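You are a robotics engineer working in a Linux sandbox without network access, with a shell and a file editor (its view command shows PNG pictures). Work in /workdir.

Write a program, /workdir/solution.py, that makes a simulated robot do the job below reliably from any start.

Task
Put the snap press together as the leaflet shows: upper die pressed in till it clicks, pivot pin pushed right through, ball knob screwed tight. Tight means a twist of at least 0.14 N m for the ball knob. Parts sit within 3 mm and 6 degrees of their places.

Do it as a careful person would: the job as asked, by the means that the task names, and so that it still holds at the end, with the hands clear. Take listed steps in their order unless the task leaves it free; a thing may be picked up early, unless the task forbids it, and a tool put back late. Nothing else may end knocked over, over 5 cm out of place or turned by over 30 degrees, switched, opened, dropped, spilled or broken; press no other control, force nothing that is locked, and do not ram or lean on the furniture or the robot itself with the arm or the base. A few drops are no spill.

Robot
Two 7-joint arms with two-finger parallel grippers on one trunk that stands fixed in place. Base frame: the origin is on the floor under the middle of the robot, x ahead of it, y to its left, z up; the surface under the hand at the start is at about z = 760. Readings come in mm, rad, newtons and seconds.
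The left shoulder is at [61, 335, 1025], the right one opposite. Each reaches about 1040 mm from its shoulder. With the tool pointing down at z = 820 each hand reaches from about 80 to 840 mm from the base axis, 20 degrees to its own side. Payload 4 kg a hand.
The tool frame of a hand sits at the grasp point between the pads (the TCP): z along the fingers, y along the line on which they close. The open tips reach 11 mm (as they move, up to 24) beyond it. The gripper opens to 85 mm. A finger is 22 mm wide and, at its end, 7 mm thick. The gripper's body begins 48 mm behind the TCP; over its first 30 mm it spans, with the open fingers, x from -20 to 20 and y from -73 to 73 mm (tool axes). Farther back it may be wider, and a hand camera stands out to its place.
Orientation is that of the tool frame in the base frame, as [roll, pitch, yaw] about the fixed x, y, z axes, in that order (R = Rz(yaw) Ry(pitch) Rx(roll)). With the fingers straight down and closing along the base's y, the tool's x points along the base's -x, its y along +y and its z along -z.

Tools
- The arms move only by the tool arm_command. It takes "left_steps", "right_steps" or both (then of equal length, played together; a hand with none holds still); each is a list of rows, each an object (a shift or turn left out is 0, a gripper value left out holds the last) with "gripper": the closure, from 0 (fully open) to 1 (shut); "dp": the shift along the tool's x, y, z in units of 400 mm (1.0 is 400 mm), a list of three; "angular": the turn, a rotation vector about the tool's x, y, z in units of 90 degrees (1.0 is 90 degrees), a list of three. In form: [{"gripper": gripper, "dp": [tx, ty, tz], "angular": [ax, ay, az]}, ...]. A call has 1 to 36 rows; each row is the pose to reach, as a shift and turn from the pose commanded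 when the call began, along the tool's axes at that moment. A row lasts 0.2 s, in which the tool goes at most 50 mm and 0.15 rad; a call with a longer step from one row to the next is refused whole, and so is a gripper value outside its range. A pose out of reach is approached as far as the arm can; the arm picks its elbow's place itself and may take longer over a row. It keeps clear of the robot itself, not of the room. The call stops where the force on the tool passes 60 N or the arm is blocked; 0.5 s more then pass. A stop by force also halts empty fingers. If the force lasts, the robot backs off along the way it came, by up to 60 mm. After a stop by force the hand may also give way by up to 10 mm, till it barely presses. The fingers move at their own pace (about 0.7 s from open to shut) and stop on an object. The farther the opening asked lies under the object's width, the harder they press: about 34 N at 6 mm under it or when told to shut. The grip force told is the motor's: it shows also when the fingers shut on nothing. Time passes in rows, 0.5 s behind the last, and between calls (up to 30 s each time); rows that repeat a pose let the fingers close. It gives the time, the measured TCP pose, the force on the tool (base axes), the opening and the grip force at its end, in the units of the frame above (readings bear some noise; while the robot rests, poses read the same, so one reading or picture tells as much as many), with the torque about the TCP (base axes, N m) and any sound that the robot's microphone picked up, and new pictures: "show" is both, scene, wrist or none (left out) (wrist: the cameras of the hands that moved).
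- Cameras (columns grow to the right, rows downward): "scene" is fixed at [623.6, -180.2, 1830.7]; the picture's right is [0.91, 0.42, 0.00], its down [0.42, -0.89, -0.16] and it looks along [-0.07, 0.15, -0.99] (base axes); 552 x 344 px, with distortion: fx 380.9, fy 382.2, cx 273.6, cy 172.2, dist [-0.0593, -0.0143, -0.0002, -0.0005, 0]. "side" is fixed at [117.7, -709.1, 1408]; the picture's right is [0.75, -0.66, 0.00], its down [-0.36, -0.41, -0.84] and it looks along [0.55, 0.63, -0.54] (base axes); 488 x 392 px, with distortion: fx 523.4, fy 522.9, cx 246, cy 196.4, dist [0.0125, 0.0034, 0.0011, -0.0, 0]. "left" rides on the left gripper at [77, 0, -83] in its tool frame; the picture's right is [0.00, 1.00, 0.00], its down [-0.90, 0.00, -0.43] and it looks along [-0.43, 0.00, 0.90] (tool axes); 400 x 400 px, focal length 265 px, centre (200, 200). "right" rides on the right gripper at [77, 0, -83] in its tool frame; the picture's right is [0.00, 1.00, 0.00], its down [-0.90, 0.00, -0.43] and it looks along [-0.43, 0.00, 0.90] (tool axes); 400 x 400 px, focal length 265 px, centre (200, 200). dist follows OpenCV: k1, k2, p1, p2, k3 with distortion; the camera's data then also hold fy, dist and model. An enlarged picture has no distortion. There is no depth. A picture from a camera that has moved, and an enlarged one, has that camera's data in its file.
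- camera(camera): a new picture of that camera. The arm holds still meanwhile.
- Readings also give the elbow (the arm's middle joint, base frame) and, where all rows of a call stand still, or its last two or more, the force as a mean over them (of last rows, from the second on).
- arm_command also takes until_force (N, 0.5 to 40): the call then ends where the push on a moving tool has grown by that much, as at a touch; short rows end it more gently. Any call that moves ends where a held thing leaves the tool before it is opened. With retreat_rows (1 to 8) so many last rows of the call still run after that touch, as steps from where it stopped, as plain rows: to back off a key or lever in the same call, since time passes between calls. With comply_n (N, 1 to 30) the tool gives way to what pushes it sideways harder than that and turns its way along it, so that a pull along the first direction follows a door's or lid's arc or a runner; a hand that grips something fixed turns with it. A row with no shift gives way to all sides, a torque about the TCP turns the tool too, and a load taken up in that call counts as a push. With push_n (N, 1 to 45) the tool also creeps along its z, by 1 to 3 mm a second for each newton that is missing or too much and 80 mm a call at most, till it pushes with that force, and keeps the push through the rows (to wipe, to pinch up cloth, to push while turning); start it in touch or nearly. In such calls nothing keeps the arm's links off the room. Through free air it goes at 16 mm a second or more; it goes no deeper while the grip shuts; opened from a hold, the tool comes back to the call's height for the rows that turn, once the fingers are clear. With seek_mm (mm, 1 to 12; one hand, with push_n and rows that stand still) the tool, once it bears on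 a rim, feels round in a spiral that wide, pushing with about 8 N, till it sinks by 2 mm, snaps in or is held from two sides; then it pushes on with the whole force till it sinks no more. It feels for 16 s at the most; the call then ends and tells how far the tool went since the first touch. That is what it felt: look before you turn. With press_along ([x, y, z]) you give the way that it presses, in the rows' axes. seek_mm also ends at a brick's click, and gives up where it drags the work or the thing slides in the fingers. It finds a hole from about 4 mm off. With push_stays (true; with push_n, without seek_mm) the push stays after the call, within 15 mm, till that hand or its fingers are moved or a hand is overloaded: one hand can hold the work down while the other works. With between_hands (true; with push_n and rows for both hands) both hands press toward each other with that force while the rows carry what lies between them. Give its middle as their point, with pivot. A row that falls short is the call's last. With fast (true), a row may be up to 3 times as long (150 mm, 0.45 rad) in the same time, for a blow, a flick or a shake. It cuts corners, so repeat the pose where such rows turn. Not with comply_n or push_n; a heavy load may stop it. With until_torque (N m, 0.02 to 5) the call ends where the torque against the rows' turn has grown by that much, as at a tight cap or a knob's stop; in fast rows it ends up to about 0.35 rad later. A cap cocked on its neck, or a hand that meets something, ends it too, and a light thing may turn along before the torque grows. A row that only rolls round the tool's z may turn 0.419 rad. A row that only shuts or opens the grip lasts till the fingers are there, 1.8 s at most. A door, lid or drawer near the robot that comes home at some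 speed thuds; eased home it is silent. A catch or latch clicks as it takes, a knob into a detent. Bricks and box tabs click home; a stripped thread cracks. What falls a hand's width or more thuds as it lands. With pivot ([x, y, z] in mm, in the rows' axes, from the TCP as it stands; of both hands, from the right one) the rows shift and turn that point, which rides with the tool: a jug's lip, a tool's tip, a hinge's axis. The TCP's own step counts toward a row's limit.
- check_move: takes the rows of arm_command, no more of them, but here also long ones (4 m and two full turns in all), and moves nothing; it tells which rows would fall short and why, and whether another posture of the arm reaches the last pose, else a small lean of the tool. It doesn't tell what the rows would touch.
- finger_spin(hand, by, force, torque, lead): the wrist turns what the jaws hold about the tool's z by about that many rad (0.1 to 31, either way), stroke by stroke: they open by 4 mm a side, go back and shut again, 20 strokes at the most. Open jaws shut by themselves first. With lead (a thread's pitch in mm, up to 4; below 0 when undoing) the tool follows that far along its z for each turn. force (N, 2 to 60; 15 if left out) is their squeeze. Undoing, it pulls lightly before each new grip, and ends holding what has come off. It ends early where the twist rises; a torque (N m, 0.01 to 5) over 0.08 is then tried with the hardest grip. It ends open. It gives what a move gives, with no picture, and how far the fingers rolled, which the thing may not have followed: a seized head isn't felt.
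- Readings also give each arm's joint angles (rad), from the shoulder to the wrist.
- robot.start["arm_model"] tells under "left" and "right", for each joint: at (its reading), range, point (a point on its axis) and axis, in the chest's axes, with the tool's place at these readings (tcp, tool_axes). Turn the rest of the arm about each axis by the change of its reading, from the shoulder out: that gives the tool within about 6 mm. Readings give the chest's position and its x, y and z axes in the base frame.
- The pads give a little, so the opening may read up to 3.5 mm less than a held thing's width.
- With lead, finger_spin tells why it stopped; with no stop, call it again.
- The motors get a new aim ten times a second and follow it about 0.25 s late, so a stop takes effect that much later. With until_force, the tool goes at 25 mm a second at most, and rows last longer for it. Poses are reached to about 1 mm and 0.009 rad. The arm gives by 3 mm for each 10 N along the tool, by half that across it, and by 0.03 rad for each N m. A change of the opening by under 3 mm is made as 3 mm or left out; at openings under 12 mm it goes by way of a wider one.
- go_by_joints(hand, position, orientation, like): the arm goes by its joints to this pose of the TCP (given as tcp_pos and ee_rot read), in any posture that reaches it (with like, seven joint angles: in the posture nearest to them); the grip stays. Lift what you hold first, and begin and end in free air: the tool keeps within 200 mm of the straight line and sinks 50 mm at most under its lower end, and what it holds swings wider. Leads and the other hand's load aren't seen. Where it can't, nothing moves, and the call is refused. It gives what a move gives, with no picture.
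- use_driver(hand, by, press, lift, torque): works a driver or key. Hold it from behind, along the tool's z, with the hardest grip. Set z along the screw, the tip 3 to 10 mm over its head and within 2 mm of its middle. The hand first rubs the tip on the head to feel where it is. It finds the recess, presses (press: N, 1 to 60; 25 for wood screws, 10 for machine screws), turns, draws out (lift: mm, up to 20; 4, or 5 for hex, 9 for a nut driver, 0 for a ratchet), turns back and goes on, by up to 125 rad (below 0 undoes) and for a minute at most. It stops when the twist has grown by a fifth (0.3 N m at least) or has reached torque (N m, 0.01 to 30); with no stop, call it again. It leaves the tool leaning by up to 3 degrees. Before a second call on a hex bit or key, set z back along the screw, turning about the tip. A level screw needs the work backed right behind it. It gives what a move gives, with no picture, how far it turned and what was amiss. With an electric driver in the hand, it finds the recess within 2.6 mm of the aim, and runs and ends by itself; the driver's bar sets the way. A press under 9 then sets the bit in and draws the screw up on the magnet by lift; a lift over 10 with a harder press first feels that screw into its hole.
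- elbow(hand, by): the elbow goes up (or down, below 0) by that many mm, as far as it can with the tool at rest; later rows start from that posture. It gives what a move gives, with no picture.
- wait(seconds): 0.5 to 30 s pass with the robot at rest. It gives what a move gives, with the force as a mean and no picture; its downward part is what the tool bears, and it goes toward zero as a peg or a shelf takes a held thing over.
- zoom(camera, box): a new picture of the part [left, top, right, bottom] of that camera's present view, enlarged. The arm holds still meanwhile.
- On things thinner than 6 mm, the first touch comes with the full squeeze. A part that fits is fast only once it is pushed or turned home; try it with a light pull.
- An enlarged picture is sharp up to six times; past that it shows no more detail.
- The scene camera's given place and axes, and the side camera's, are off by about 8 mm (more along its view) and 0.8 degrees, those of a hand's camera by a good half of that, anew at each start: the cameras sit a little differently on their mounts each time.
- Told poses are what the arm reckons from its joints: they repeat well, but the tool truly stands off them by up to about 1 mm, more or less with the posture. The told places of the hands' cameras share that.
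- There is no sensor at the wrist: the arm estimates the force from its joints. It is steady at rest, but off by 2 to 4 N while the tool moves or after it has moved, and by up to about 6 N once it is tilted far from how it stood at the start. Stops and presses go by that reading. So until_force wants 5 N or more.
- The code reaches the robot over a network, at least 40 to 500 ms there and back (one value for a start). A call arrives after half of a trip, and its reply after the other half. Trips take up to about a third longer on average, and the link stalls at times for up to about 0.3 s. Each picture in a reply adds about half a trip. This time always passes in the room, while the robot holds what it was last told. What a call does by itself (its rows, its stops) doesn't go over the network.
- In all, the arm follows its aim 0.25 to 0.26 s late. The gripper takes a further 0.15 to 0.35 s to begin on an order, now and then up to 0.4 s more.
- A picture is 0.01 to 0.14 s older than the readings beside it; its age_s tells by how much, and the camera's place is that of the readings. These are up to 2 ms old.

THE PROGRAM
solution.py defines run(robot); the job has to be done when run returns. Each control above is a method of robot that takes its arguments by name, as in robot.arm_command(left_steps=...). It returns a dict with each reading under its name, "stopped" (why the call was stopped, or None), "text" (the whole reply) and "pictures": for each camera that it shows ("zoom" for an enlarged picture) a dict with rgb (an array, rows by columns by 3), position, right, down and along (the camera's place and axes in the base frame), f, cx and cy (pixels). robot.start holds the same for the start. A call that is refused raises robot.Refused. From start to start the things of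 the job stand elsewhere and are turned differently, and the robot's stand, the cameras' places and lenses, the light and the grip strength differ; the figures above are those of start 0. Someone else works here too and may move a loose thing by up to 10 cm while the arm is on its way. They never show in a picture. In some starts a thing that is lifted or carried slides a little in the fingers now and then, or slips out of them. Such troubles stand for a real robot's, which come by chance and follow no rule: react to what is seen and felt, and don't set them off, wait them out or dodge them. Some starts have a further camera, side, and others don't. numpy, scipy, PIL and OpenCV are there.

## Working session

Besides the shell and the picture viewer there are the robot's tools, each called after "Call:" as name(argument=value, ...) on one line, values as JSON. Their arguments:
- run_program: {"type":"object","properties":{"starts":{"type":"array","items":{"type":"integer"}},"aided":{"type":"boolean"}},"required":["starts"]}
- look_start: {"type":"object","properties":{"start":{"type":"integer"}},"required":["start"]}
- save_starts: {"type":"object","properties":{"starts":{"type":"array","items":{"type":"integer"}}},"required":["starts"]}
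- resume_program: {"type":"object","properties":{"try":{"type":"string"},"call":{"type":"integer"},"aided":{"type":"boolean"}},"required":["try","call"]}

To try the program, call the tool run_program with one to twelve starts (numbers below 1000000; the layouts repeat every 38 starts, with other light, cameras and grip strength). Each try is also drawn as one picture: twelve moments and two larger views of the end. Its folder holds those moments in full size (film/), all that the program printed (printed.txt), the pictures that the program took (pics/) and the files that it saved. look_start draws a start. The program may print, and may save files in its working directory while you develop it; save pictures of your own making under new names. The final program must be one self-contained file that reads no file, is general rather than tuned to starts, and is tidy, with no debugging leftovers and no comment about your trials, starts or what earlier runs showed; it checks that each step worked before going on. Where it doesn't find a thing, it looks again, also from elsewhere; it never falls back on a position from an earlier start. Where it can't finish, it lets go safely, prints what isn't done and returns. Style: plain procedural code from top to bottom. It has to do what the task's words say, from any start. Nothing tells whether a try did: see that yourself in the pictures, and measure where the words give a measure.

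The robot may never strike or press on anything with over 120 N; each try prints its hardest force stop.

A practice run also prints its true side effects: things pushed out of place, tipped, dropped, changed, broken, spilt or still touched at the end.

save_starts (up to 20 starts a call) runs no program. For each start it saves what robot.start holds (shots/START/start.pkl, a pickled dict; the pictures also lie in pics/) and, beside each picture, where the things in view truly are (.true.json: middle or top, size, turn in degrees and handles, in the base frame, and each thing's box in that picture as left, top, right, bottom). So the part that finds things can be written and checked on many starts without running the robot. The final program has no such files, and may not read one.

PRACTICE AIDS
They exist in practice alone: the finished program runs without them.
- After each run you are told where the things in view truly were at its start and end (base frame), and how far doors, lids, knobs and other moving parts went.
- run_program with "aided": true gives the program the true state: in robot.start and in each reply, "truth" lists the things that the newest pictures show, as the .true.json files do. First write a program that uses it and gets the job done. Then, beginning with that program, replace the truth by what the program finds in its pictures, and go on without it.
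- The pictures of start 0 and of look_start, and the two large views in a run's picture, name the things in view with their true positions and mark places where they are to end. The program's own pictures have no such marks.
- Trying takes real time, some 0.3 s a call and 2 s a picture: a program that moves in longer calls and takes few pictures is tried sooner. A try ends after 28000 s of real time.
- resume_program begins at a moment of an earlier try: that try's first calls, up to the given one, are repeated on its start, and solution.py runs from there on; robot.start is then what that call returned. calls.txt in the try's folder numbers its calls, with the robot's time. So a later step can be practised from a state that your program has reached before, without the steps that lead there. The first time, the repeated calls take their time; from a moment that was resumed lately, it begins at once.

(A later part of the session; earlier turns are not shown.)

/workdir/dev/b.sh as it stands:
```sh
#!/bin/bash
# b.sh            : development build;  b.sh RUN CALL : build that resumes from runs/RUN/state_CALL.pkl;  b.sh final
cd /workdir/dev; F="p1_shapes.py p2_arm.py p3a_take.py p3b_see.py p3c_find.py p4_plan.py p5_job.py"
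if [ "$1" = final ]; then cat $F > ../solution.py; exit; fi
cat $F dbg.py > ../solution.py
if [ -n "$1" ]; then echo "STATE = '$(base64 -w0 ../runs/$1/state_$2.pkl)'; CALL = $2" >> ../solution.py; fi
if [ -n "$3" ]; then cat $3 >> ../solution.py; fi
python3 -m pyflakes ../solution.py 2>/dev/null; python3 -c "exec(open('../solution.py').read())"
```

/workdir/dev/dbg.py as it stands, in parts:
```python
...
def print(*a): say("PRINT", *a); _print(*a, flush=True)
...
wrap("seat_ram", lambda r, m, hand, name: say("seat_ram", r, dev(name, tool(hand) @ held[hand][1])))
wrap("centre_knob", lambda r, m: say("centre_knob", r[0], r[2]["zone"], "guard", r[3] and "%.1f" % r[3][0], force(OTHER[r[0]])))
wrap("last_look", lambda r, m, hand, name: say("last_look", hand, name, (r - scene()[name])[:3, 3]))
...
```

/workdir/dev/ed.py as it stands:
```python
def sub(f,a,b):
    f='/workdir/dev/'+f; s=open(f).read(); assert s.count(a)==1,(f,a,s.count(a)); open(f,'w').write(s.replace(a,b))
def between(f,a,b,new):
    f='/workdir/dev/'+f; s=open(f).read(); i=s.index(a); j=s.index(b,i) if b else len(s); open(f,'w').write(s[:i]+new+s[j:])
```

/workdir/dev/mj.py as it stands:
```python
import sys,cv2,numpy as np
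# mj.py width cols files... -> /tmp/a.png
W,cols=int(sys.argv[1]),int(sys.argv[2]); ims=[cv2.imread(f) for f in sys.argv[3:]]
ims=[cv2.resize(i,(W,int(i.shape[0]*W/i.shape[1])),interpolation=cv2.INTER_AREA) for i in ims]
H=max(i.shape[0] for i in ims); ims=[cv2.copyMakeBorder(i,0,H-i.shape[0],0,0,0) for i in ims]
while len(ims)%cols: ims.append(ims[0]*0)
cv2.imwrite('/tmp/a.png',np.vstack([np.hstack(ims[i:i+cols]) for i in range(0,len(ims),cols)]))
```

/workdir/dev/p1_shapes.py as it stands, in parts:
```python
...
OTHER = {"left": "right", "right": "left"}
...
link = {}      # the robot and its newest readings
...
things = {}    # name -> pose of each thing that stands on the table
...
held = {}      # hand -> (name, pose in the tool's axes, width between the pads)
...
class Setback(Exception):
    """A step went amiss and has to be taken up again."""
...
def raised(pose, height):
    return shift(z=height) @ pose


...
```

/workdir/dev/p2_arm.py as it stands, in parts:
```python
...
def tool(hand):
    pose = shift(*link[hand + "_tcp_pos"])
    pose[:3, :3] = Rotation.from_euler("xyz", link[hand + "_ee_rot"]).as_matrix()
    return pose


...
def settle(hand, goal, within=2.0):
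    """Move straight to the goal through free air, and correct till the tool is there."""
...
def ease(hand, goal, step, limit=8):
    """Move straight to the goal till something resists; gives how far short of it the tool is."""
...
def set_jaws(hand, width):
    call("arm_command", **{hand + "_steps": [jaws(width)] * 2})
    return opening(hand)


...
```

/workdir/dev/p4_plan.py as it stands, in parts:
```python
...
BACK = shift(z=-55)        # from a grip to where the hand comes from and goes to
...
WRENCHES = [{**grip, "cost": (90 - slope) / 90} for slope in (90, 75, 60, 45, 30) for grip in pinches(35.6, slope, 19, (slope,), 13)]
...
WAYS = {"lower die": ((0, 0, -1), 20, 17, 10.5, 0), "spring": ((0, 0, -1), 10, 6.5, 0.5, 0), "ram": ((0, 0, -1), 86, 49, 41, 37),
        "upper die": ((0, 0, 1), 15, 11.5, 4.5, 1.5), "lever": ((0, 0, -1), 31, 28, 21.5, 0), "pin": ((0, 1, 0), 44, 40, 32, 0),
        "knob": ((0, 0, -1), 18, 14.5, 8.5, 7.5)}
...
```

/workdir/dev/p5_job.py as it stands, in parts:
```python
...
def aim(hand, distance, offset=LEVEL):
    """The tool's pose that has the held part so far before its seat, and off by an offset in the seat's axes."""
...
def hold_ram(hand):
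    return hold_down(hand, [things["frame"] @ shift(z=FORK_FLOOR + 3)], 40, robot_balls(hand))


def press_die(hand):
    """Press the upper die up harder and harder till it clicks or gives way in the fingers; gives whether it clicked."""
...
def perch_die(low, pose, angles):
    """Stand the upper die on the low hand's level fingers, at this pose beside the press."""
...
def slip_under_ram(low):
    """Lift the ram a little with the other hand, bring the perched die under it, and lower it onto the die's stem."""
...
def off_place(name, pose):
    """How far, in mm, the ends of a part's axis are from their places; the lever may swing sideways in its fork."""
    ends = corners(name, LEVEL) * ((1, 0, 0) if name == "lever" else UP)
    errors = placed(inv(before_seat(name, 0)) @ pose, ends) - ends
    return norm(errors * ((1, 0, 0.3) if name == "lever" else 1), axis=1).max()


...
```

Call:
resume_program(try="040_start85", call=283, aided=true)

```text
start 85: the program ran to its end; ended at 864 s after 123 calls; force stops 0; side effects: none; picture: runs/045_start85/film.png
truly, at the start (base frame, mm): snap press frame middle [655.0, 28.0, 872.0], turned 176.0 degrees; lower die middle [759.0, 187.0, 786.0], turned -102.0 degrees; return spring middle [647.0, 308.0, 776.0], turned 154.0 degrees; square ram middle [769.0, 231.0, 812.0], turned -102.0 degrees; press lever middle [503.0, -161.0, 785.0], turned -93.0 degrees; pivot pin middle [735.0, -211.0, 778.0], turned -126.0 degrees; upper die middle [567.0, 195.0, 772.0], turned -139.0 degrees; ball knob middle [750.0, 143.0, 804.0], turned -102.0 degrees; lever rest middle [502.0, -178.0, 768.0], turned -93.0 degrees
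truly, at the end (base frame, mm): snap press frame middle [655.0, 28.0, 872.0], turned 176.0 degrees; lower die middle [684.0, 26.0, 801.0], turned -145.0 degrees; return spring middle [684.0, 26.0, 928.0], turned 102.0 degrees; square ram middle [684.0, 26.0, 910.0], turned 176.0 degrees; press lever middle [503.0, -161.0, 785.0], turned -93.0 degrees; pivot pin middle [735.0, -211.0, 778.0], turned -126.0 degrees; upper die middle [684.0, 26.0, 860.0], turned -79.0 degrees; ball knob middle [750.0, 143.0, 804.0], turned -102.0 degrees; die rack middle [760.0, 187.0, 779.0], turned -102.0 degrees; snap press leaflet middle [960.0, 100.0, 893.0], turned -108.0 degrees; lever rest middle [502.0, -178.0, 768.0], turned -93.0 degrees; pin cradle middle [741.0, -217.0, 769.0], turned -126.0 degrees; interfacing sheet middle [662.0, -663.0, 760.0], its own corners [[808.0, -889.0, 760.0], [905.0, -562.0, 760.0], [522.0, -445.0, 760.0], [425.0, -772.0, 761.0]], 100% lying open
```

```bash
cd /workdir/runs; sed -E 's/^\[([0-9]+) [0-9]+s\] +/\1 /' 045_start85/log.txt | cut -c1-185; python3 ../dev/mj.py 1400 1 045_start85/v0[2-6]*.jpg
```

```text
284 ===== upper die
293 v01_r_upperdie [567.4 194.2 772.3] z[0. 0. 1.] sup 0.98 truth [567.0, 195.0, 772.0] y-139.0 t180
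293 examine upper die [568. 193. 772.] True
293 plan_ledge 3.9 right [-0.68  1.88 -1.4   1.42 -0.06  0.56  1.98]
293 plan left stem slope 79 cost 1.4 8
303 last_look left upper die [-0.19  0.21 -0.21]
309 ease l went 32.2 short 0.48 F [-1.25  0.71  1.8 ]
315 grip left upper die 15.9 -> 8.1 [0.  0.2 0.3]
341 v02_m_upperdie moved [ 1.1  -0.38 -1.09] [-0.9  0.6 -0.4] sup [1.   0.96] [0.93 0.85] frame moved [ 0.6 -0.1] 
343 ease l went 4.9 short 0.19 F [0.48 0.23 1.3 ]
345 perched elbow z 128 q [-0.66  1.92 -1.41  1.39 -0.02  0.56  1.97]
345 ===== perched
347 v03_m_upperdie moved [ 0.49 -0.03 -0.11] [-0.  0.  0.] sup [0.99 1.  ] [0.93 0.99] frame moved [-0.3 -1.4] 
351 last_look left ram [ 0.33 -1.04 -0.03]
357 ease l went 31.2 short 0.75 F [-0.25  0.58  1.3 ]
364 ease l went 7.0 short 0.63 F [-0.8   1.24 -2.7 ]
369 ease r went 39.9 short 0.33 F [-1.27 -0.4  -0.2 ]
370 v04_m_upperdie moved [0.04 0.09 0.58] [ 0. -0. -0.] sup [0.98] [0.99] frame moved [-0.2  0.5] 
374 ease l went 6.5 short 0.58 F [-1.08  3.73  0.5 ]
376 slip_under_ram True d[-0.09 -0.12 -4.75] tilt[-0.1 -0. ] yaw -100.5 elbow z 120 q [-0.48  1.94 -1.47  1.32 -0.03  0.46  1.98]
376 ===== under
382 press l 40.0 z 981.9 [38.9  0.5]
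383 press l 40.0 z 981.8 [40.4  0.5]
383 hold_down left 40 True [-3.   5.1 40.4] slope 48
384 ease r went 2.1 short 0.52 F [-2.13 -1.06  0.2 ]
385 press r 12 z -1.0 [ 41.  -11.3]
386 press r 17 z -0.8 [ 40.8 -16.6]
387 press r 22 z -0.5 [ 40.7 -22.1]
388 press r 26 z -0.3 [ 40.8 -25.9]
389 TEXT heard: snap
389 press r 30 z 0.4 [ 41.1 -30.1]
390 press r 2 z -0.3 [40.  -0.4]
406 v05_m_upperdie moved [0.05 0.68 0.44] [-1.7  0.3 -0.1] sup [0.93 0.94] [0.99 0.69] frame moved [-0.3  0.4] 
406 check upper die 0.46 d[0.32 0.3  0.46] tilt[0.2 1.7] yaw -0.1 truth [684.0, 26.0, 860.0] y-79.0 t180
```

```bash
cd /workdir/dev; python3 - <<'E'
import sys; sys.path.insert(0,'.')
from ed import *
between('p5_job.py','''    top = OTHER[low]
    perch_die(low, path[0], angles)''','def off_place(','''    name, top, clicked = "upper die", OTHER[low], False
    perch_die(low, path[0], angles)
    try:
        if slip_under_ram(low) and hold_ram(top):
            link["heard"] = ""
            ease(low, aim(low, WAYS[name][4]), 1)
            clicked = press_die(low) or press_die(low)
            settle(top, raised(tool(top), 45))
            settle(low, aim(low, 6), 1)
    finally:
        pose = tool(low) @ held.pop(low)[1]
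        if not clicked:
            things[name] = pose
        set_jaws(low, 30)
        settle(low, tool(low) @ BACK)
    if not clicked:
        raise Setback("the upper die doesn't click")
    return low


''')
E
./b.sh
```

```text
(no output)
```

Call:
run_program(starts=[114,116,155,118,119,123,129,130,132,133], aided=true)

```text
start 114: the program ran to its end; ended at 2043 s after 1038 calls; force stops 0; side effects: none; picture: runs/046_start114/film.png
truly, at the start (base frame, mm): snap press frame middle [634.0, -166.0, 872.0], turned 126.0 degrees; lower die middle [656.0, 89.0, 775.0], turned 101.0 degrees; return spring middle [482.0, -17.0, 776.0], turned -118.0 degrees; square ram middle [718.0, 97.0, 812.0], turned -108.0 degrees; press lever middle [468.0, -221.0, 785.0], turned -88.0 degrees; pivot pin middle [651.0, -334.0, 778.0], turned -131.0 degrees; upper die middle [579.0, 84.0, 772.0], turned -133.0 degrees; ball knob middle [690.0, 11.0, 804.0], turned -108.0 degrees; lever rest middle [469.0, -238.0, 768.0], turned -88.0 degrees; pin cradle middle [657.0, -340.0, 769.0], turned -130.0 degrees; die rack middle [704.0, 54.0, 779.0], turned -108.0 degrees
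truly, at the end (base frame, mm): snap press frame middle [633.0, -168.0, 872.0], turned 124.0 degrees; lower die middle [650.0, -193.0, 801.0], turned -163.0 degrees; return spring middle [650.0, -193.0, 928.0], turned -157.0 degrees; square ram middle [650.0, -193.0, 910.0], turned -56.0 degrees; press lever middle [651.0, -196.0, 974.0], turned 124.0 degrees; pivot pin middle [605.0, -122.0, 968.0], turned 125.0 degrees; upper die middle [650.0, -193.0, 860.0], turned -169.0 degrees; ball knob middle [706.0, -278.0, 997.0], turned -135.0 degrees; interfacing sheet middle [612.0, -813.0, 760.0], its own corners [[759.0, -1039.0, 760.0], [856.0, -712.0, 760.0], [472.0, -594.0, 760.0], [375.0, -922.0, 761.0]], 100% lying open
The press is put together.

start 116: the program ran to its end; ended at 1565 s after 889 calls; force stops 0; side effects: none; picture: runs/046_start116/film.png
truly, at the start (base frame, mm): snap press frame middle [597.0, 15.0, 872.0], turned 107.0 degrees; lower die middle [711.0, 303.0, 786.0], turned -100.0 degrees; return spring middle [528.0, 209.0, 776.0], turned 43.0 degrees; square ram middle [719.0, 348.0, 812.0], turned -100.0 degrees; press lever middle [451.0, -32.0, 779.0], turned -99.0 degrees; pivot pin middle [577.0, -164.0, 778.0], turned -109.0 degrees; upper die middle [565.0, 336.0, 772.0], turned -134.0 degrees; ball knob middle [703.0, 259.0, 804.0], turned -100.0 degrees; lever rest middle [448.0, -176.0, 768.0], turned -103.0 degrees; pin cradle middle [584.0, -167.0, 769.0], turned -109.0 degrees; die rack middle [711.0, 303.0, 779.0], turned -100.0 degrees
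truly, at the end (base frame, mm): snap press frame middle [597.0, 15.0, 872.0], turned 107.0 degrees; lower die middle [606.0, -13.0, 801.0], turned -72.0 degrees; return spring middle [607.0, -14.0, 928.0], turned 14.0 degrees; square ram middle [606.0, -13.0, 910.0], turned -72.0 degrees; press lever middle [606.0, -15.0, 974.0], turned 107.0 degrees; pivot pin middle [584.0, 69.0, 968.0], turned 109.0 degrees; upper die middle [606.0, -13.0, 860.0], turned -57.0 degrees; ball knob middle [636.0, -109.0, 997.0], turned -158.0 degrees; interfacing sheet middle [612.0, -613.0, 760.0], its own corners [[758.0, -839.0, 760.0], [855.0, -512.0, 760.0], [472.0, -395.0, 760.0], [375.0, -722.0, 761.0]], 100% lying open
upper die: the right arm found no way
The press is put together.

start 155: the program ran to its end; ended at 2171 s after 1005 calls; force stops 0; side effects: none; picture: runs/046_start155/film.png
truly, at the start (base frame, mm): snap press frame middle [587.0, 18.0, 872.0], turned -94.0 degrees; lower die middle [751.0, 199.0, 786.0], turned -86.0 degrees; return spring middle [481.0, -12.0, 776.0], turned -38.0 degrees; square ram middle [748.0, 244.0, 812.0], turned -86.0 degrees; press lever middle [447.0, -216.0, 785.0], turned 62.0 degrees; pivot pin middle [616.0, -181.0, 778.0], turned -85.0 degrees; upper die middle [634.0, 217.0, 772.0], turned -78.0 degrees; ball knob middle [754.0, 154.0, 804.0], turned -86.0 degrees; lever rest middle [459.0, -217.0, 768.0], turned -130.0 degrees
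truly, at the end (base frame, mm): snap press frame middle [587.0, 19.0, 872.0], turned -95.0 degrees; lower die middle [589.0, 49.0, 801.0], turned -139.0 degrees; return spring middle [590.0, 49.0, 928.0], turned -27.0 degrees; square ram middle [589.0, 49.0, 910.0], turned -94.0 degrees; press lever middle [590.0, 51.0, 974.0], turned -94.0 degrees; pivot pin middle [578.0, -35.0, 968.0], turned -94.0 degrees; upper die middle [589.0, 49.0, 860.0], turned -102.0 degrees; ball knob middle [597.0, 149.0, 997.0], turned -89.0 degrees; interfacing sheet middle [662.0, -713.0, 760.0], its own corners [[808.0, -939.0, 760.0], [905.0, -612.0, 760.0], [522.0, -495.0, 760.0], [425.0, -822.0, 761.0]], 100% lying open
upper die: the fingers missed the upper die
The press is put together.

start 118: the program ran to its end; ended at 1469 s after 802 calls; force stops 0; side effects: none; picture: runs/046_start118/film.png
truly, at the start (base frame, mm): snap press frame middle [630.0, -119.0, 872.0], turned -84.0 degrees; lower die middle [745.0, 110.0, 786.0], turned -85.0 degrees; return spring middle [581.0, 198.0, 776.0], turned 115.0 degrees; square ram middle [741.0, 155.0, 812.0], turned -85.0 degrees; press lever middle [447.0, -150.0, 768.0], turned 62.0 degrees; pivot pin middle [630.0, -308.0, 778.0], turned -121.0 degrees; upper die middle [667.0, 184.0, 772.0], turned -86.0 degrees; ball knob middle [749.0, 65.0, 804.0], turned -85.0 degrees; lever rest middle [473.0, -272.0, 768.0], turned -108.0 degrees; pin cradle middle [637.0, -313.0, 769.0], turned -121.0 degrees
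truly, at the end (base frame, mm): snap press frame middle [630.0, -119.0, 872.0], turned -84.0 degrees; lower die middle [627.0, -90.0, 801.0], turned -123.0 degrees; return spring middle [627.0, -90.0, 928.0], turned 58.0 degrees; square ram middle [627.0, -89.0, 910.0], turned -84.0 degrees; press lever middle [626.0, -88.0, 974.0], turned -84.0 degrees; pivot pin middle [633.0, -174.0, 968.0], turned -83.0 degrees; upper die middle [627.0, -89.0, 860.0], turned -138.0 degrees; ball knob middle [616.0, 10.0, 997.0], turned -94.0 degrees; interfacing sheet middle [662.0, -763.0, 760.0], its own corners [[809.0, -989.0, 760.0], [906.0, -662.0, 760.0], [522.0, -544.0, 760.0], [425.0, -872.0, 761.0]], 100% lying open
The press is put together.

start 119: the program ran to its end; ended at 1737 s after 926 calls; force stops 0; side effects: none; picture: runs/046_start119/film.png
truly, at the start (base frame, mm): snap press frame middle [627.0, -74.0, 872.0], turned 171.0 degrees; lower die middle [701.0, 141.0, 786.0], turned -108.0 degrees; return spring middle [564.0, 84.0, 776.0], turned 24.0 degrees; square ram middle [715.0, 184.0, 812.0], turned -108.0 degrees; press lever middle [509.0, -146.0, 768.0], turned -88.0 degrees; pivot pin middle [683.0, -194.0, 778.0], turned -103.0 degrees; upper die middle [569.0, 205.0, 772.0], turned -109.0 degrees; ball knob middle [687.0, 99.0, 804.0], turned -108.0 degrees; lever rest middle [423.0, -222.0, 768.0], turned -108.0 degrees; pin cradle middle [691.0, -196.0, 769.0], turned -103.0 degrees
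truly, at the end (base frame, mm): snap press frame middle [627.0, -74.0, 872.0], turned 171.0 degrees; lower die middle [657.0, -78.0, 801.0], turned -152.0 degrees; return spring middle [658.0, -78.0, 928.0], turned -13.0 degrees; square ram middle [657.0, -78.0, 910.0], turned -9.0 degrees; press lever middle [658.0, -79.0, 974.0], turned 170.0 degrees; pivot pin middle [573.0, -62.0, 968.0], turned 171.0 degrees; upper die middle [657.0, -78.0, 860.0], turned 48.0 degrees; ball knob middle [755.0, -95.0, 997.0], turned -104.0 degrees; interfacing sheet middle [612.0, -713.0, 760.0], its own corners [[759.0, -939.0, 760.0], [856.0, -612.0, 760.0], [472.0, -494.0, 760.0], [375.0, -822.0, 761.0]], 100% lying open
The press is put together.

start 123: the program ran to its end; ended at 1679 s after 780 calls; force stops 0; side effects: none; picture: runs/046_start123/film.png
truly, at the start (base frame, mm): snap press frame middle [655.0, 28.0, 872.0], turned 176.0 degrees; lower die middle [759.0, 187.0, 786.0], turned -102.0 degrees; return spring middle [647.0, 308.0, 776.0], turned 154.0 degrees; square ram middle [769.0, 231.0, 812.0], turned -102.0 degrees; press lever middle [503.0, -161.0, 785.0], turned -93.0 degrees; pivot pin middle [735.0, -211.0, 778.0], turned -126.0 degrees; upper die middle [567.0, 195.0, 772.0], turned -139.0 degrees; ball knob middle [750.0, 143.0, 804.0], turned -102.0 degrees; lever rest middle [502.0, -178.0, 768.0], turned -93.0 degrees; die rack middle [759.0, 187.0, 779.0], turned -102.0 degrees
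truly, at the end (base frame, mm): snap press frame middle [655.0, 28.0, 872.0], turned 176.0 degrees; lower die middle [684.0, 25.0, 801.0], turned -145.0 degrees; return spring middle [685.0, 25.0, 928.0], turned 100.0 degrees; square ram middle [685.0, 26.0, 910.0], turned 176.0 degrees; press lever middle [686.0, 25.0, 974.0], turned 175.0 degrees; pivot pin middle [600.0, 35.0, 968.0], turned 176.0 degrees; upper die middle [685.0, 26.0, 860.0], turned 67.0 degrees; ball knob middle [784.0, 17.0, 997.0], turned -61.0 degrees; interfacing sheet middle [662.0, -663.0, 760.0], its own corners [[808.0, -889.0, 760.0], [905.0, -562.0, 760.0], [522.0, -445.0, 760.0], [425.0, -772.0, 761.0]], 100% lying open
The press is put together.

start 129: the program ran to its end; ended at 2345 s after 1042 calls; force stops 0; side effects: none; picture: runs/046_start129/film.png
truly, at the start (base frame, mm): snap press frame middle [648.0, 39.0, 872.0], turned -54.0 degrees; lower die middle [505.0, 261.0, 786.0], turned -44.0 degrees; return spring middle [540.0, -28.0, 776.0], turned -115.0 degrees; square ram middle [473.0, 293.0, 812.0], turned -44.0 degrees; press lever middle [626.0, -198.0, 785.0], turned 131.0 degrees; pivot pin middle [805.0, -98.0, 778.0], turned -51.0 degrees; upper die middle [387.0, 136.0, 772.0], turned -80.0 degrees; ball knob middle [537.0, 230.0, 804.0], turned -44.0 degrees; die rack middle [505.0, 261.0, 779.0], turned -44.0 degrees; lever rest middle [633.0, -239.0, 768.0], turned -41.0 degrees; snap press leaflet middle [738.0, 303.0, 893.0], turned -56.0 degrees
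truly, at the end (base frame, mm): snap press frame middle [651.0, 40.0, 872.0], turned -56.0 degrees; lower die middle [635.0, 65.0, 801.0], turned -71.0 degrees; return spring middle [634.0, 65.0, 928.0], turned -84.0 degrees; square ram middle [635.0, 65.0, 910.0], turned 122.0 degrees; press lever middle [632.0, 65.0, 974.0], turned -54.0 degrees; pivot pin middle [680.0, -8.0, 968.0], turned -55.0 degrees; upper die middle [635.0, 65.0, 860.0], turned -40.0 degrees; ball knob middle [574.0, 145.0, 997.0], turned -37.0 degrees
ram: the ram slipped out of the fingers
ram: the ram slipped out of the fingers
upper die: the upper die is no longer where it was
The press is put together.

start 130: the program ran to its end; ended at 2464 s after 1313 calls; force stops 0; side effects: none; picture: runs/046_start130/film.png
truly, at the start (base frame, mm): snap press frame middle [663.0, -32.0, 872.0], turned 72.0 degrees; lower die middle [731.0, 265.0, 786.0], turned -89.0 degrees; return spring middle [533.0, 20.0, 776.0], turned 76.0 degrees; square ram middle [730.0, 310.0, 812.0], turned -89.0 degrees; press lever middle [467.0, -238.0, 785.0], turned 125.0 degrees; pivot pin middle [504.0, -86.0, 778.0], turned -106.0 degrees; upper die middle [622.0, 184.0, 772.0], turned -85.0 degrees; ball knob middle [732.0, 220.0, 804.0], turned -89.0 degrees; lever rest middle [461.0, -220.0, 768.0], turned -112.0 degrees; pin cradle middle [512.0, -89.0, 769.0], turned -106.0 degrees
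truly, at the end (base frame, mm): snap press frame middle [663.0, -32.0, 872.0], turned 72.0 degrees; lower die middle [654.0, -61.0, 801.0], turned -102.0 degrees; return spring middle [655.0, -61.0, 928.0], turned 59.0 degrees; square ram middle [655.0, -61.0, 910.0], turned -108.0 degrees; press lever middle [654.0, -62.0, 974.0], turned 72.0 degrees; pivot pin middle [186.0, 29.0, 53.0], turned -123.0 degrees; upper die middle [655.0, -61.0, 860.0], turned -34.0 degrees; ball knob middle [732.0, 219.0, 804.0], turned -91.0 degrees; lever rest middle [461.0, -216.0, 768.0], turned -112.0 degrees
lower die: the lower die slipped out of the fingers
pin: the pin slipped out of the fingers
pin: the pin was not found
pin: the pin was not found
pin: the pin was not found
pin: the pin was not found
pin: the pin was not found
pin: the pin was not found
pin: the pin was not found
pin: the pin was not found
Not done: pin, knob, tightening, straightening.

start 132: the program ran to its end; ended at 1561 s after 826 calls; force stops 0; side effects: none; picture: runs/046_start132/film.png
truly, at the start (base frame, mm): snap press frame middle [509.0, -96.0, 872.0], turned -91.0 degrees; lower die middle [660.0, 102.0, 786.0], turned -101.0 degrees; return spring middle [553.0, 240.0, 776.0], turned -139.0 degrees; square ram middle [669.0, 146.0, 812.0], turned -101.0 degrees; press lever middle [328.0, -284.0, 768.0], turned -99.0 degrees; pivot pin middle [515.0, -261.0, 778.0], turned -88.0 degrees; upper die middle [579.0, 92.0, 772.0], turned -140.0 degrees; ball knob middle [652.0, 58.0, 804.0], turned -101.0 degrees; die rack middle [660.0, 102.0, 779.0], turned -101.0 degrees; lever rest middle [403.0, -305.0, 768.0], turned -107.0 degrees; pin cradle middle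 [524.0, -261.0, 769.0], turned -88.0 degrees
truly, at the end (base frame, mm): snap press frame middle [510.0, -96.0, 872.0], turned -92.0 degrees; lower die middle [512.0, -66.0, 801.0], turned -126.0 degrees; return spring middle [511.0, -66.0, 928.0], turned -172.0 degrees; square ram middle [511.0, -66.0, 910.0], turned -94.0 degrees; press lever middle [510.0, -65.0, 974.0], turned -92.0 degrees; pivot pin middle [505.0, -151.0, 968.0], turned -93.0 degrees; upper die middle [511.0, -66.0, 860.0], turned 165.0 degrees; ball knob middle [513.0, 34.0, 997.0], turned -88.0 degrees; interfacing sheet middle [562.0, -763.0, 760.0], its own corners [[708.0, -989.0, 760.0], [805.0, -662.0, 760.0], [422.0, -545.0, 760.0], [325.0, -872.0, 761.0]], 100% lying open; lever rest middle [403.0, -305.0, 768.0], turned -107.0 degrees
The press is put together.

start 133: the program ran to its end; ended at 1898 s after 902 calls; force stops 0; side effects: none; picture: runs/046_start133/film.png
truly, at the start (base frame, mm): snap press frame middle [467.0, -26.0, 872.0], turned -83.0 degrees; lower die middle [620.0, 153.0, 775.0], turned 167.0 degrees; return spring middle [513.0, -191.0, 776.0], turned -62.0 degrees; square ram middle [668.0, 192.0, 812.0], turned -90.0 degrees; press lever middle [401.0, -302.0, 785.0], turned -81.0 degrees; pivot pin middle [566.0, -330.0, 778.0], turned -70.0 degrees; upper die middle [506.0, 178.0, 772.0], turned -115.0 degrees; ball knob middle [669.0, 102.0, 804.0], turned -90.0 degrees; lever rest middle [404.0, -318.0, 768.0], turned -81.0 degrees; pin cradle middle [575.0, -328.0, 769.0], turned -70.0 degrees; die rack middle [669.0, 147.0, 779.0], turned -90.0 degrees
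truly, at the end (base frame, mm): snap press frame middle [467.0, -26.0, 872.0], turned -83.0 degrees; lower die middle [463.0, 4.0, 801.0], turned 19.0 degrees; return spring middle [463.0, 4.0, 928.0], turned -47.0 degrees; square ram middle [463.0, 4.0, 910.0], turned -83.0 degrees; press lever middle [463.0, 7.0, 974.0], turned -83.0 degrees; pivot pin middle [470.0, -80.0, 968.0], turned -83.0 degrees; upper die middle [463.0, 4.0, 860.0], turned 42.0 degrees; ball knob middle [450.0, 104.0, 997.0], turned -98.0 degrees; interfacing sheet middle [562.0, -763.0, 760.0], its own corners [[709.0, -989.0, 760.0], [806.0, -662.0, 760.0], [422.0, -544.0, 760.0], [325.0, -872.0, 761.0]], 100% lying open; lever rest middle [403.0, -318.0, 768.0], turned -81.0 degrees
lower die: the lower die is no longer where it was
The press is put together.
```

```bash
cd /workdir/runs; sed -n '/===== pin/,$p' 046_start130/log.txt | head -16 | sed -E 's/^\[([0-9]+) [0-9]+s\] +/\1 /' | cut -c1-185; grep -B8 -A8 "PRINT lower die" 046_start130/log.txt | sed -E 's/^\[([0-9]+) [0-9]+s\] +/\1 /' | cut -c1-165; grep -h -B4 -A9 "PRINT ram" 046_start129/log.txt | sed -E 's/^\[([0-9]+) [0-9]+s\] +/\1 /' | cut -c1-165
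```

```text
570 ===== pin
575 v28_r_pin [503.9 -85.6 777. ] z[-0.97  0.23  0.03] sup 0.84 truth [504.0, -86.0, 778.0] y-106.0 t90
575 examine pin [506. -89. 778.] True
575 plan right head slope 88 cost 2.5 12
581 last_look right pin [ 0.39  0.67 -0.22]
586 ease r went 30.6 short 1.77 F [ 0.16 -1.84 -0.4 ]
592 grip right pin 26.9 -> 17.5 [ 1.  -0.3  0.2]
595 STOPPED go_by_joints stopped (right hand): the held thing left the tool; the commanded pose is now the measured one
595 TEXT heard: thud
595 PRINT pin: the pin slipped out of the fingers
595 ===== recover
608 v29_survey fra[663 -32 872] lea[945  58 892] kno[730 214 804] cra[512 -87 770] rac[727 258 773] res[ 461 -216  768] pin[504 -85 785] lower die:NONE spring:NONE ram:NONE upper die:NO
626 v30_m_lever moved [ 0.67  0.47 -0.11] [-0.2  0.  -0.1] sup [0.93 0.92] [0.88 0.88] frame moved [0.3 0.1] 
626 check lever -0.02 d[-0.12  0.33 -0.02] tilt[-0.2  0.4] yaw -0.2 truth [654.0, -62.0, 974.0] y72.0 t0
626 ===== pin
628 v31_r_pin None truth [186.0, 29.0, 53.0] y-123.0 t83
70 v03_r_lowerdie [731.5 265.7 785.7] z[0. 0. 1.] sup 0.95 truth [731.0, 265.0, 786.0] y-89.0 t0
70 v04_r_knob [732.3 220.7 804.4] z[-0.  0.  1.] sup 0.97 truth [732.0, 220.0, 804.0] y-89.0 t0
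70 v05_r_ram [730.3 310.7 812.4] z[-0.  0.  1.] sup 0.97 truth [730.0, 310.0, 812.0] y-89.0 t180
70 examine lower die [731. 258. 775.] True
70 plan left body slope 28 cost 3.2 6
77 last_look left lower die [ 0.33 -0.64 -0.25]
85 grip left lower die 32.9 -> 23.5 [ 1.5 -1.5  4.2]
87 STOPPED arm_command stopped in row 4 (left hand): the held thing left the tool; the commanded pose is now the measured one
87 PRINT lower die: the lower die slipped out of the fingers
87 ===== recover
101 v06_survey fra[663 -32 872] lea[945  58 892] kno[727 215 804] lev[ 471 -242  777] ram[727 303 812] spr[534  17 776] pin[506 -89 778] upp[621 179 772] cra[514 -92
111 ===== lower die
124 v07_r_lowerdie [732.2 265.8 785.7] z[ 0. -0.  1.] sup 0.95 truth [731.0, 265.0, 786.0] y-91.0 t0
124 v08_r_knob [732.6 219.5 804.3] z[-0.  0.  1.] sup 0.96 truth [732.0, 219.0, 804.0] y-90.0 t0
124 v09_r_ram [730.4 310.3 812.3] z[-0.  0.  1.] sup 0.97 truth [730.0, 310.0, 812.0] y-89.0 t180
124 examine lower die [732. 265. 776.] True
124 plan left body slope 28 cost 3.1 6
221 plan right shank slope 29 cost 1.3 56
233 last_look right ram [-2.42  1.38 -0.37]
240 grip right ram 24.4 -> 16.1 [ 0.   2.3 -0.6]
246 STOPPED go_by_joints stopped (right hand): the held thing left the tool; the commanded pose is now the measured one
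246 PRINT ram: the ram slipped out of the fingers
246 ===== recover
261 v13_survey fra[649  39 872] lea[737 303 892] kno[536 230 804] lev[ 628 -197  776] pin[805 -99 778] upp[386 137 772] cra[811 -94 770] rac[506 260 773] res[ 633 -2
273 v14_m_spring moved [-0.3  -1.13 -0.41] [ 0.8  0.1 -0. ] sup [0.93 1.  ] [0.74 0.92] frame moved [-0.5 -0.6] 
273 check spring -0.16 d[ 0.5  -0.68 -0.16] tilt[ 0.  -0.2] yaw -0.5 truth [631.0, 63.0, 928.0] y-82.0 t0
273 ===== ram
280 v15_r_ram [459.6  98.8 771.1] z[0.67 0.74 0.11] sup 0.83 truth [458.0, 100.0, 773.0] y155.0 t95
280 v16_r_upperdie [387.5 135.  772.3] z[ 0. -0.  1.] sup 0.91 truth [387.0, 136.0, 772.0] y-80.0 t180
280 examine ram [494.  83. 806.] True
280 plan left shank slope 69 cost 3.6 26
285 last_look left ram [ 0.26 -0.06  0.11]
291 grip left ram 24.0 -> 16.1 [-0.7 -1.9  2.1]
298 STOPPED go_by_joints stopped (left hand): the held thing left the tool; the commanded pose is now the measured one
298 PRINT ram: the ram slipped out of the fingers
298 ===== recover
311 v17_survey fra[649  37 873] lea[737 303 892] kno[536 230 804] lev[ 632 -208  783] pin[805 -99 778] upp[386 137 772] cra[811 -94 770] rac[506 260 773] res[ 633 -2
326 v18_m_spring moved [ 0.38 -0.53 -0.73] [ 0.2  0.  -0. ] sup [0.71 0.96] [0.9  0.85] frame moved [ 0.3 -0.5] 
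326 check spring -0.93 d[ 0.54 -0.71 -0.93] tilt[ 0.  -0.4] yaw -1.0 truth [631.0, 63.0, 928.0] y-82.0 t0
326 ===== ram
335 v19_r_ram [ 504.  -104.6  769.7] z[-0.89 -0.45  0.09] sup 0.46 truth [501.0, -113.0, 774.0] y122.0 t93
338 v20_r_ram [ 502.1 -112.5  762.3] z[-0.82 -0.58 -0.06] sup 0.55 truth [501.0, -113.0, 774.0] y122.0 t93
341 v21_r_ram [ 500.7 -111.9  773.6] z[0.81 0.58 0.06] sup 0.94 truth [501.0, -113.0, 774.0] y122.0 t93
341 examine ram [505. -56. 806.] True
```

```bash
cd /workdir/runs; for d in 046_*; do echo "== $d"; sed -n '/===== knob/,$p' $d/log.txt | grep -E "check (pin|knob)|centre_knob|PRINT|stroke (35|25)" | sed -E 's/^\[[0-9]+ [0-9]+s\] +//; s/ d\[.*truth/ /; s/ heard.*//; s/stroke ([0-9]+)\/[0-9.]+ twist /\1:/; s/check //; s/centre_knob/CK/; s/\[-?[ 0-9.-]+\]$//; s/\.0,/,/g' | tr '\n' ';' | cut -c1-700; echo; done; grep -h -B6 "PRINT upper" 046_start116/log.txt 046_start155/log.txt | cut -c1-170
```

```text
== 046_start114
knob 7.64  [705, -276, 1005.0] y-135.0 t0;pin 0.42  [605, -121, 968.0] y125.0 t91;CK right 75 guard 0.9 ;35:0.13;35:0.39;25:0.31;knob -0.02  [700, -281, 997.0] y-137.0 t0;CK right 75 guard 0.9 ;knob -0.04  [706, -278, 997.0] y-135.0 t0;pin 0.08  [605, -122, 968.0] y125.0 t91;PRINT The press is put together.;

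== 046_start116
knob 7.78  [637, -108, 1005.0] y-158.0 t0;pin 0.49  [584, 69, 968.0] y111.0 t91;CK right 75 guard 1.1 ;35:0.18;35:0.34;25:0.42;knob 0.09  [636, -109, 997.0] y-158.0 t0;pin 0.23  [584, 69, 968.0] y109.0 t91;PRINT The press is put together.;

== 046_start118
knob 8.19  [615, 9, 1005.0] y-94.0 t0;pin 1.10  [632, -175, 968.0] y-84.0 t91;CK right 60 guard 1.1 ;35:0.18;35:0.26;25:0.34;knob 0.64  [616, 10, 997.0] y-94.0 t0;pin 0.26  [633, -174, 968.0] y-83.0 t91;PRINT The press is put together.;

== 046_start119
knob 7.77  [755, -95, 1005.0] y-104.0 t0;pin 0.59  [574, -61, 968.0] y170.0 t91;CK right 60 guard 0.9 ;35:0.19;35:0.46;25:0.41;knob 0.43  [754, -98, 997.0] y-105.0 t0;CK right 60 guard 0.9 ;knob 0.38  [755, -95, 997.0] y-104.0 t0;pin 0.08  [573, -62, 968.0] y171.0 t91;PRINT The press is put together.;

== 046_start123
knob 7.99  [785, 17, 1005.0] y-61.0 t0;pin 1.16  [601, 36, 968.0] y175.0 t91;CK right 45 guard 1.1 ;35:0.18;35:0.31;25:0.30;knob 0.48  [784, 11, 997.0] y-62.0 t0;CK right 45 guard 1.1 ;knob 0.45  [784, 17, 997.0] y-61.0 t0;pin -0.00  [600, 35, 968.0] y176.0 t91;PRINT The press is put together.;

== 046_start129
knob 7.38  [573, 145, 1005.0] y-37.0 t0;pin 0.61  [678, -8, 968.0] y-54.0 t91;CK left 90 guard 1.0 ;35:0.16;35:0.37;25:0.17;35:0.30;knob 0.39  [574, 145, 997.0] y-37.0 t0;pin 0.27  [680, -8, 968.0] y-55.0 t91;PRINT The press is put together.;

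== 046_start130

== 046_start132
knob 7.67  [511, 33, 1005.0] y-88.0 t0;pin 0.42  [504, -151, 968.0] y-90.0 t91;CK left 90 guard 0.9 ;35:0.18;35:0.27;25:0.19;35:0.30;knob 0.57  [513, 34, 997.0] y-88.0 t0;pin 0.10  [505, -151, 968.0] y-93.0 t91;PRINT The press is put together.;

== 046_start133
knob 7.92  [451, 103, 1005.0] y-99.0 t0;pin 0.78  [470, -81, 968.0] y-82.0 t91;CK left 90 guard 1.0 ;35:0.42;25:0.35;knob 0.79  [450, 104, 997.0] y-98.0 t0;pin 0.52  [470, -80, 968.0] y-83.0 t91;PRINT The press is put together.;

== 046_start155
knob 7.71  [597, 148, 1005.0] y-90.0 t0;pin 0.73  [578, -36, 968.0] y-95.0 t91;CK left 90 guard 1.0 ;35:0.11;35:0.31;25:0.30;knob 0.23  [595, 148, 997.0] y-90.0 t0;CK left 90 guard 1.0 ;knob 0.28  [597, 149, 997.0] y-89.0 t0;pin 0.69  [578, -35, 968.0] y-94.0 t91;PRINT The press is put together.;

[319 707s]  examine upper die [564. 338. 772.] True
[319 708s]  plan left stem slope 89 cost 8.0 6
[330 722s]  last_look left upper die [-0.11 -0.01 -0.09]
[340 730s]  grip left upper die 16.3 -> 8.0 [-0.6  0.4  1. ]
[342 734s]  hand_over left [619. 201. 856.]
[347 746s]  travel failed right
[347 746s] PRINT upper die: the right arm found no way
--
[312 748s]  check ram 0.14 d[0.25 1.08 0.14] tilt[ 0.2 -0.6] yaw -0.1 truth [748.0, 244.0, 812.0] y-86.0 t180
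[312 748s] ===== upper die
[317 757s]  v16_r_upperdie [632.3 215.8 772.2] z[ 0. -0.  1.] sup 0.96 truth [634.0, 216.0, 772.0] y-78.0 t180
[317 757s]  examine upper die [635. 216. 772.] True
[317 758s]  plan left stem slope 89 cost 17.7 6
[320 764s]  last_look left upper die [ 0.34  0.44 -0.1 ]
[334 778s] PRINT upper die: the fingers missed the upper die
```

```bash
cd /workdir/runs; sed -n '235,262p' 046_start129/calls.txt | tr '\n' ';'; echo; sed -n '590,598p' 046_start130/calls.txt | tr '\n' ';'; echo; for d in 034_* 039_* 040_* 046_*; do [ -f $d/log.txt ] && f=$d/log.txt || f=$d/printed.txt; python3 - $f <<'E'
import sys,re
L=open(sys.argv[1]).read().split('\n'); last=None
for i,l in enumerate(L):
    m=re.search(r'\[(\d+) .*grip (left|right) ([a-z ]+) \d',l)
    if m: last=(int(m[1]),m[3])
    m=re.search(r'\[(\d+) .*the ([a-z ]+) slipped out',l)
    if m and 'PRINT' in l:
        name=m[2]; key='r_'+name.replace(' ','')
        before=[x for x in L[:i] if key in x and 'truth' in x]; after=[x for x in L[i:] if key in x and 'truth' in x]; ex=[x for x in L[i:] if 'examine '+name in x]
        t=lambda x:re.search(r'truth (.*)',x)[1]
        print(sys.argv[1][:13],name,'calls after grip',int(m[1])-last[0],'from',t(before[-1]) if before else None,'at',re.search(r'\[[^\]]*\] (True|False)',ex[0])[0] if ex else '', 'to',t(after[0]) if after else None)
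E
done
```

```text
235 529.3 s arm_command;236 532.3 s arm_command;237 533.4 s arm_command;238 534.6 s arm_command;239 535.8 s arm_command;240 537.8 s arm_command;241 540.2 s arm_command;242 542.7 s arm_command;243 544.5 s go_by_joints;244 546.2 s go_by_joints;245 547.7 s go_by_joints;246 549.6 s go_by_joints;247 553.0 s arm_command;248 556.0 s go_by_joints;249 558.9 s go_by_joints;250 560.9 s go_by_joints;251 563.2 s go_by_joints;252 565.2 s go_by_joints;253 567.3 s go_by_joints;254 569.4 s arm_command;255 569.9 s camera;256 570.6 s zoom;257 571.3 s zoom;258 572.0 s zoom;259 572.8 s zoom;260 573.5 s zoom;261 574.2 s zoom;262 577.9 s go_by_joints;
590 1102.8 s arm_command;591 1103.8 s arm_command;592 1105.5 s arm_command;593 1106.7 s arm_command;594 1109.0 s arm_command;595 1110.3 s go_by_joints;596 1111.7 s go_by_joints;597 1113.8 s go_by_joints;598 1115.1 s go_by_joints;
034_start50/l upper die calls after grip 4 from [394.0, 213.0, 772.0] y-28.0 t180 at [457. 156. 772.] False to [443.0, 40.0, 772.0] y-41.0 t180
034_start50/l knob calls after grip 8 from [612.0, 121.0, 804.0] y-83.0 t0 at [557.  34. 778.] False to [508.0, -205.0, 777.0] y-76.0 t64
034_start52/l ram calls after grip 1 from [651.0, 207.0, 812.0] y-78.0 t180 at [651. 208. 806.] True to [651.0, 207.0, 812.0] y-77.0 t180
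034_start52/l ram calls after grip 5 from [651.0, 207.0, 812.0] y-77.0 t180 at [574.  76. 806.] True to [521.0, 36.0, 773.0] y56.0 t96
034_start55/l lower die calls after grip 2 from [707.0, 134.0, 775.0] y-86.0 t0 at [707. 135. 776.] True to [704.0, 134.0, 775.0] y-92.0 t0
034_start57/l lower die calls after grip 5 from [620.0, 153.0, 775.0] y167.0 t0 at [568. 206. 776.] True to [606.0, 181.0, 772.0] y-68.0 t91
034_start57/l lower die calls after grip 9 from [606.0, 181.0, 772.0] y-68.0 t91 at [645. -11. 776.] True to [672.0, -10.0, 772.0] y-90.0 t91
034_start76/l pin calls after grip 1 from [651.0, -334.0, 778.0] y-131.0 t90 at [ 651. -334.  785.] True to [643.0, -328.0, 779.0] y-140.0 t116
034_start79/l ram calls after grip 2 from [749.0, 243.0, 812.0] y-83.0 t180 at [751. 243. 806.] True to [749.0, 243.0, 812.0] y-82.0 t180
034_start79/l lever calls after grip 2 from [447.0, -216.0, 785.0] y62.0 t0 at [ 446. -218.  777.] True to [445.0, -215.0, 785.0] y62.0 t0
039_start117/ upper die calls after grip 2 from [686.0, 95.0, 772.0] y-145.0 t180 at [679.  89. 772.] True to [694.0, 91.0, 772.0] y-138.0 t180
039_start117/ upper die calls after grip 8 from [694.0, 91.0, 772.0] y-138.0 t180 at [ 688. -205.  772.] True to [655.0, -211.0, 771.0] y117.0 t90
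039_start117/ upper die calls after grip 7 from [655.0, -211.0, 771.0] y117.0 t90 at [728.  -5. 772.] False to [772.0, -67.0, 770.0] y-91.0 t49
039_start117/ upper die calls after grip 8 from [772.0, -67.0, 770.0] y-91.0 t49 at [688. 169. 772.] False to [525.0, -312.0, 12.0] y28.0 t180
039_start78/l lever calls after grip 3 from [451.0, -32.0, 779.0] y-99.0 t6 at [454. -33. 777.] True to [429.0, -28.0, 768.0] y-117.0 t90
039_start78/l lever calls after grip 2 from [429.0, -28.0, 768.0] y-117.0 t90 at [430. -28. 777.] True to [427.0, -28.0, 768.0] y-116.0 t90
039_start84/l spring calls after grip 2 from [493.0, -51.0, 776.0] y-95.0 t0 at [492. -50. 776.] False to [513.0, -22.0, 776.0] y-34.0 t90
039_start84/l upper die calls after grip 3 from [587.0, 218.0, 772.0] y-78.0 t180 at [571. 164. 772.] True to [547.0, 178.0, 772.0] y-154.0 t180
039_start84/l upper die calls after grip 9 from [547.0, 178.0, 772.0] y-154.0 t180 at [637. 140. 772.] True to [617.0, 128.0, 771.0] y13.0 t90
040_start115/ lever calls after grip 1 from [618.0, -180.0, 785.0] y-51.0 t0 at [ 617. -181.  777.] True to [581.0, -206.0, 768.0] y-53.0 t90
040_start91/l lower die calls after grip 1 from [468.0, 263.0, 786.0] y-34.0 t0 at [469. 264. 776.] True to [468.0, 245.0, 786.0] y-33.0 t0
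040_start95/l upper die calls after grip 8 from [506.0, 178.0, 772.0] y-115.0 t180 at [590. -69. 772.] True to [580.0, -87.0, 772.0] y-152.0 t180
046_start129/ ram calls after grip 6 from [473.0, 293.0, 812.0] y-44.0 t180 at [494.  83. 806.] True to [458.0, 100.0, 773.0] y155.0 t95
046_start129/ ram calls after grip 7 from [458.0, 100.0, 773.0] y155.0 t95 at [505. -56. 806.] True to [501.0, -113.0, 774.0] y122.0 t93
046_start130/ lower die calls after grip 2 from [731.0, 265.0, 786.0] y-89.0 t0 at [732. 265. 776.] True to [731.0, 265.0, 786.0] y-91.0 t0
046_start130/ pin calls after grip 3 from [504.0, -86.0, 778.0] y-106.0 t90 at [504. -85. 785.] False to [186.0, 29.0, 53.0] y-123.0 t83
```

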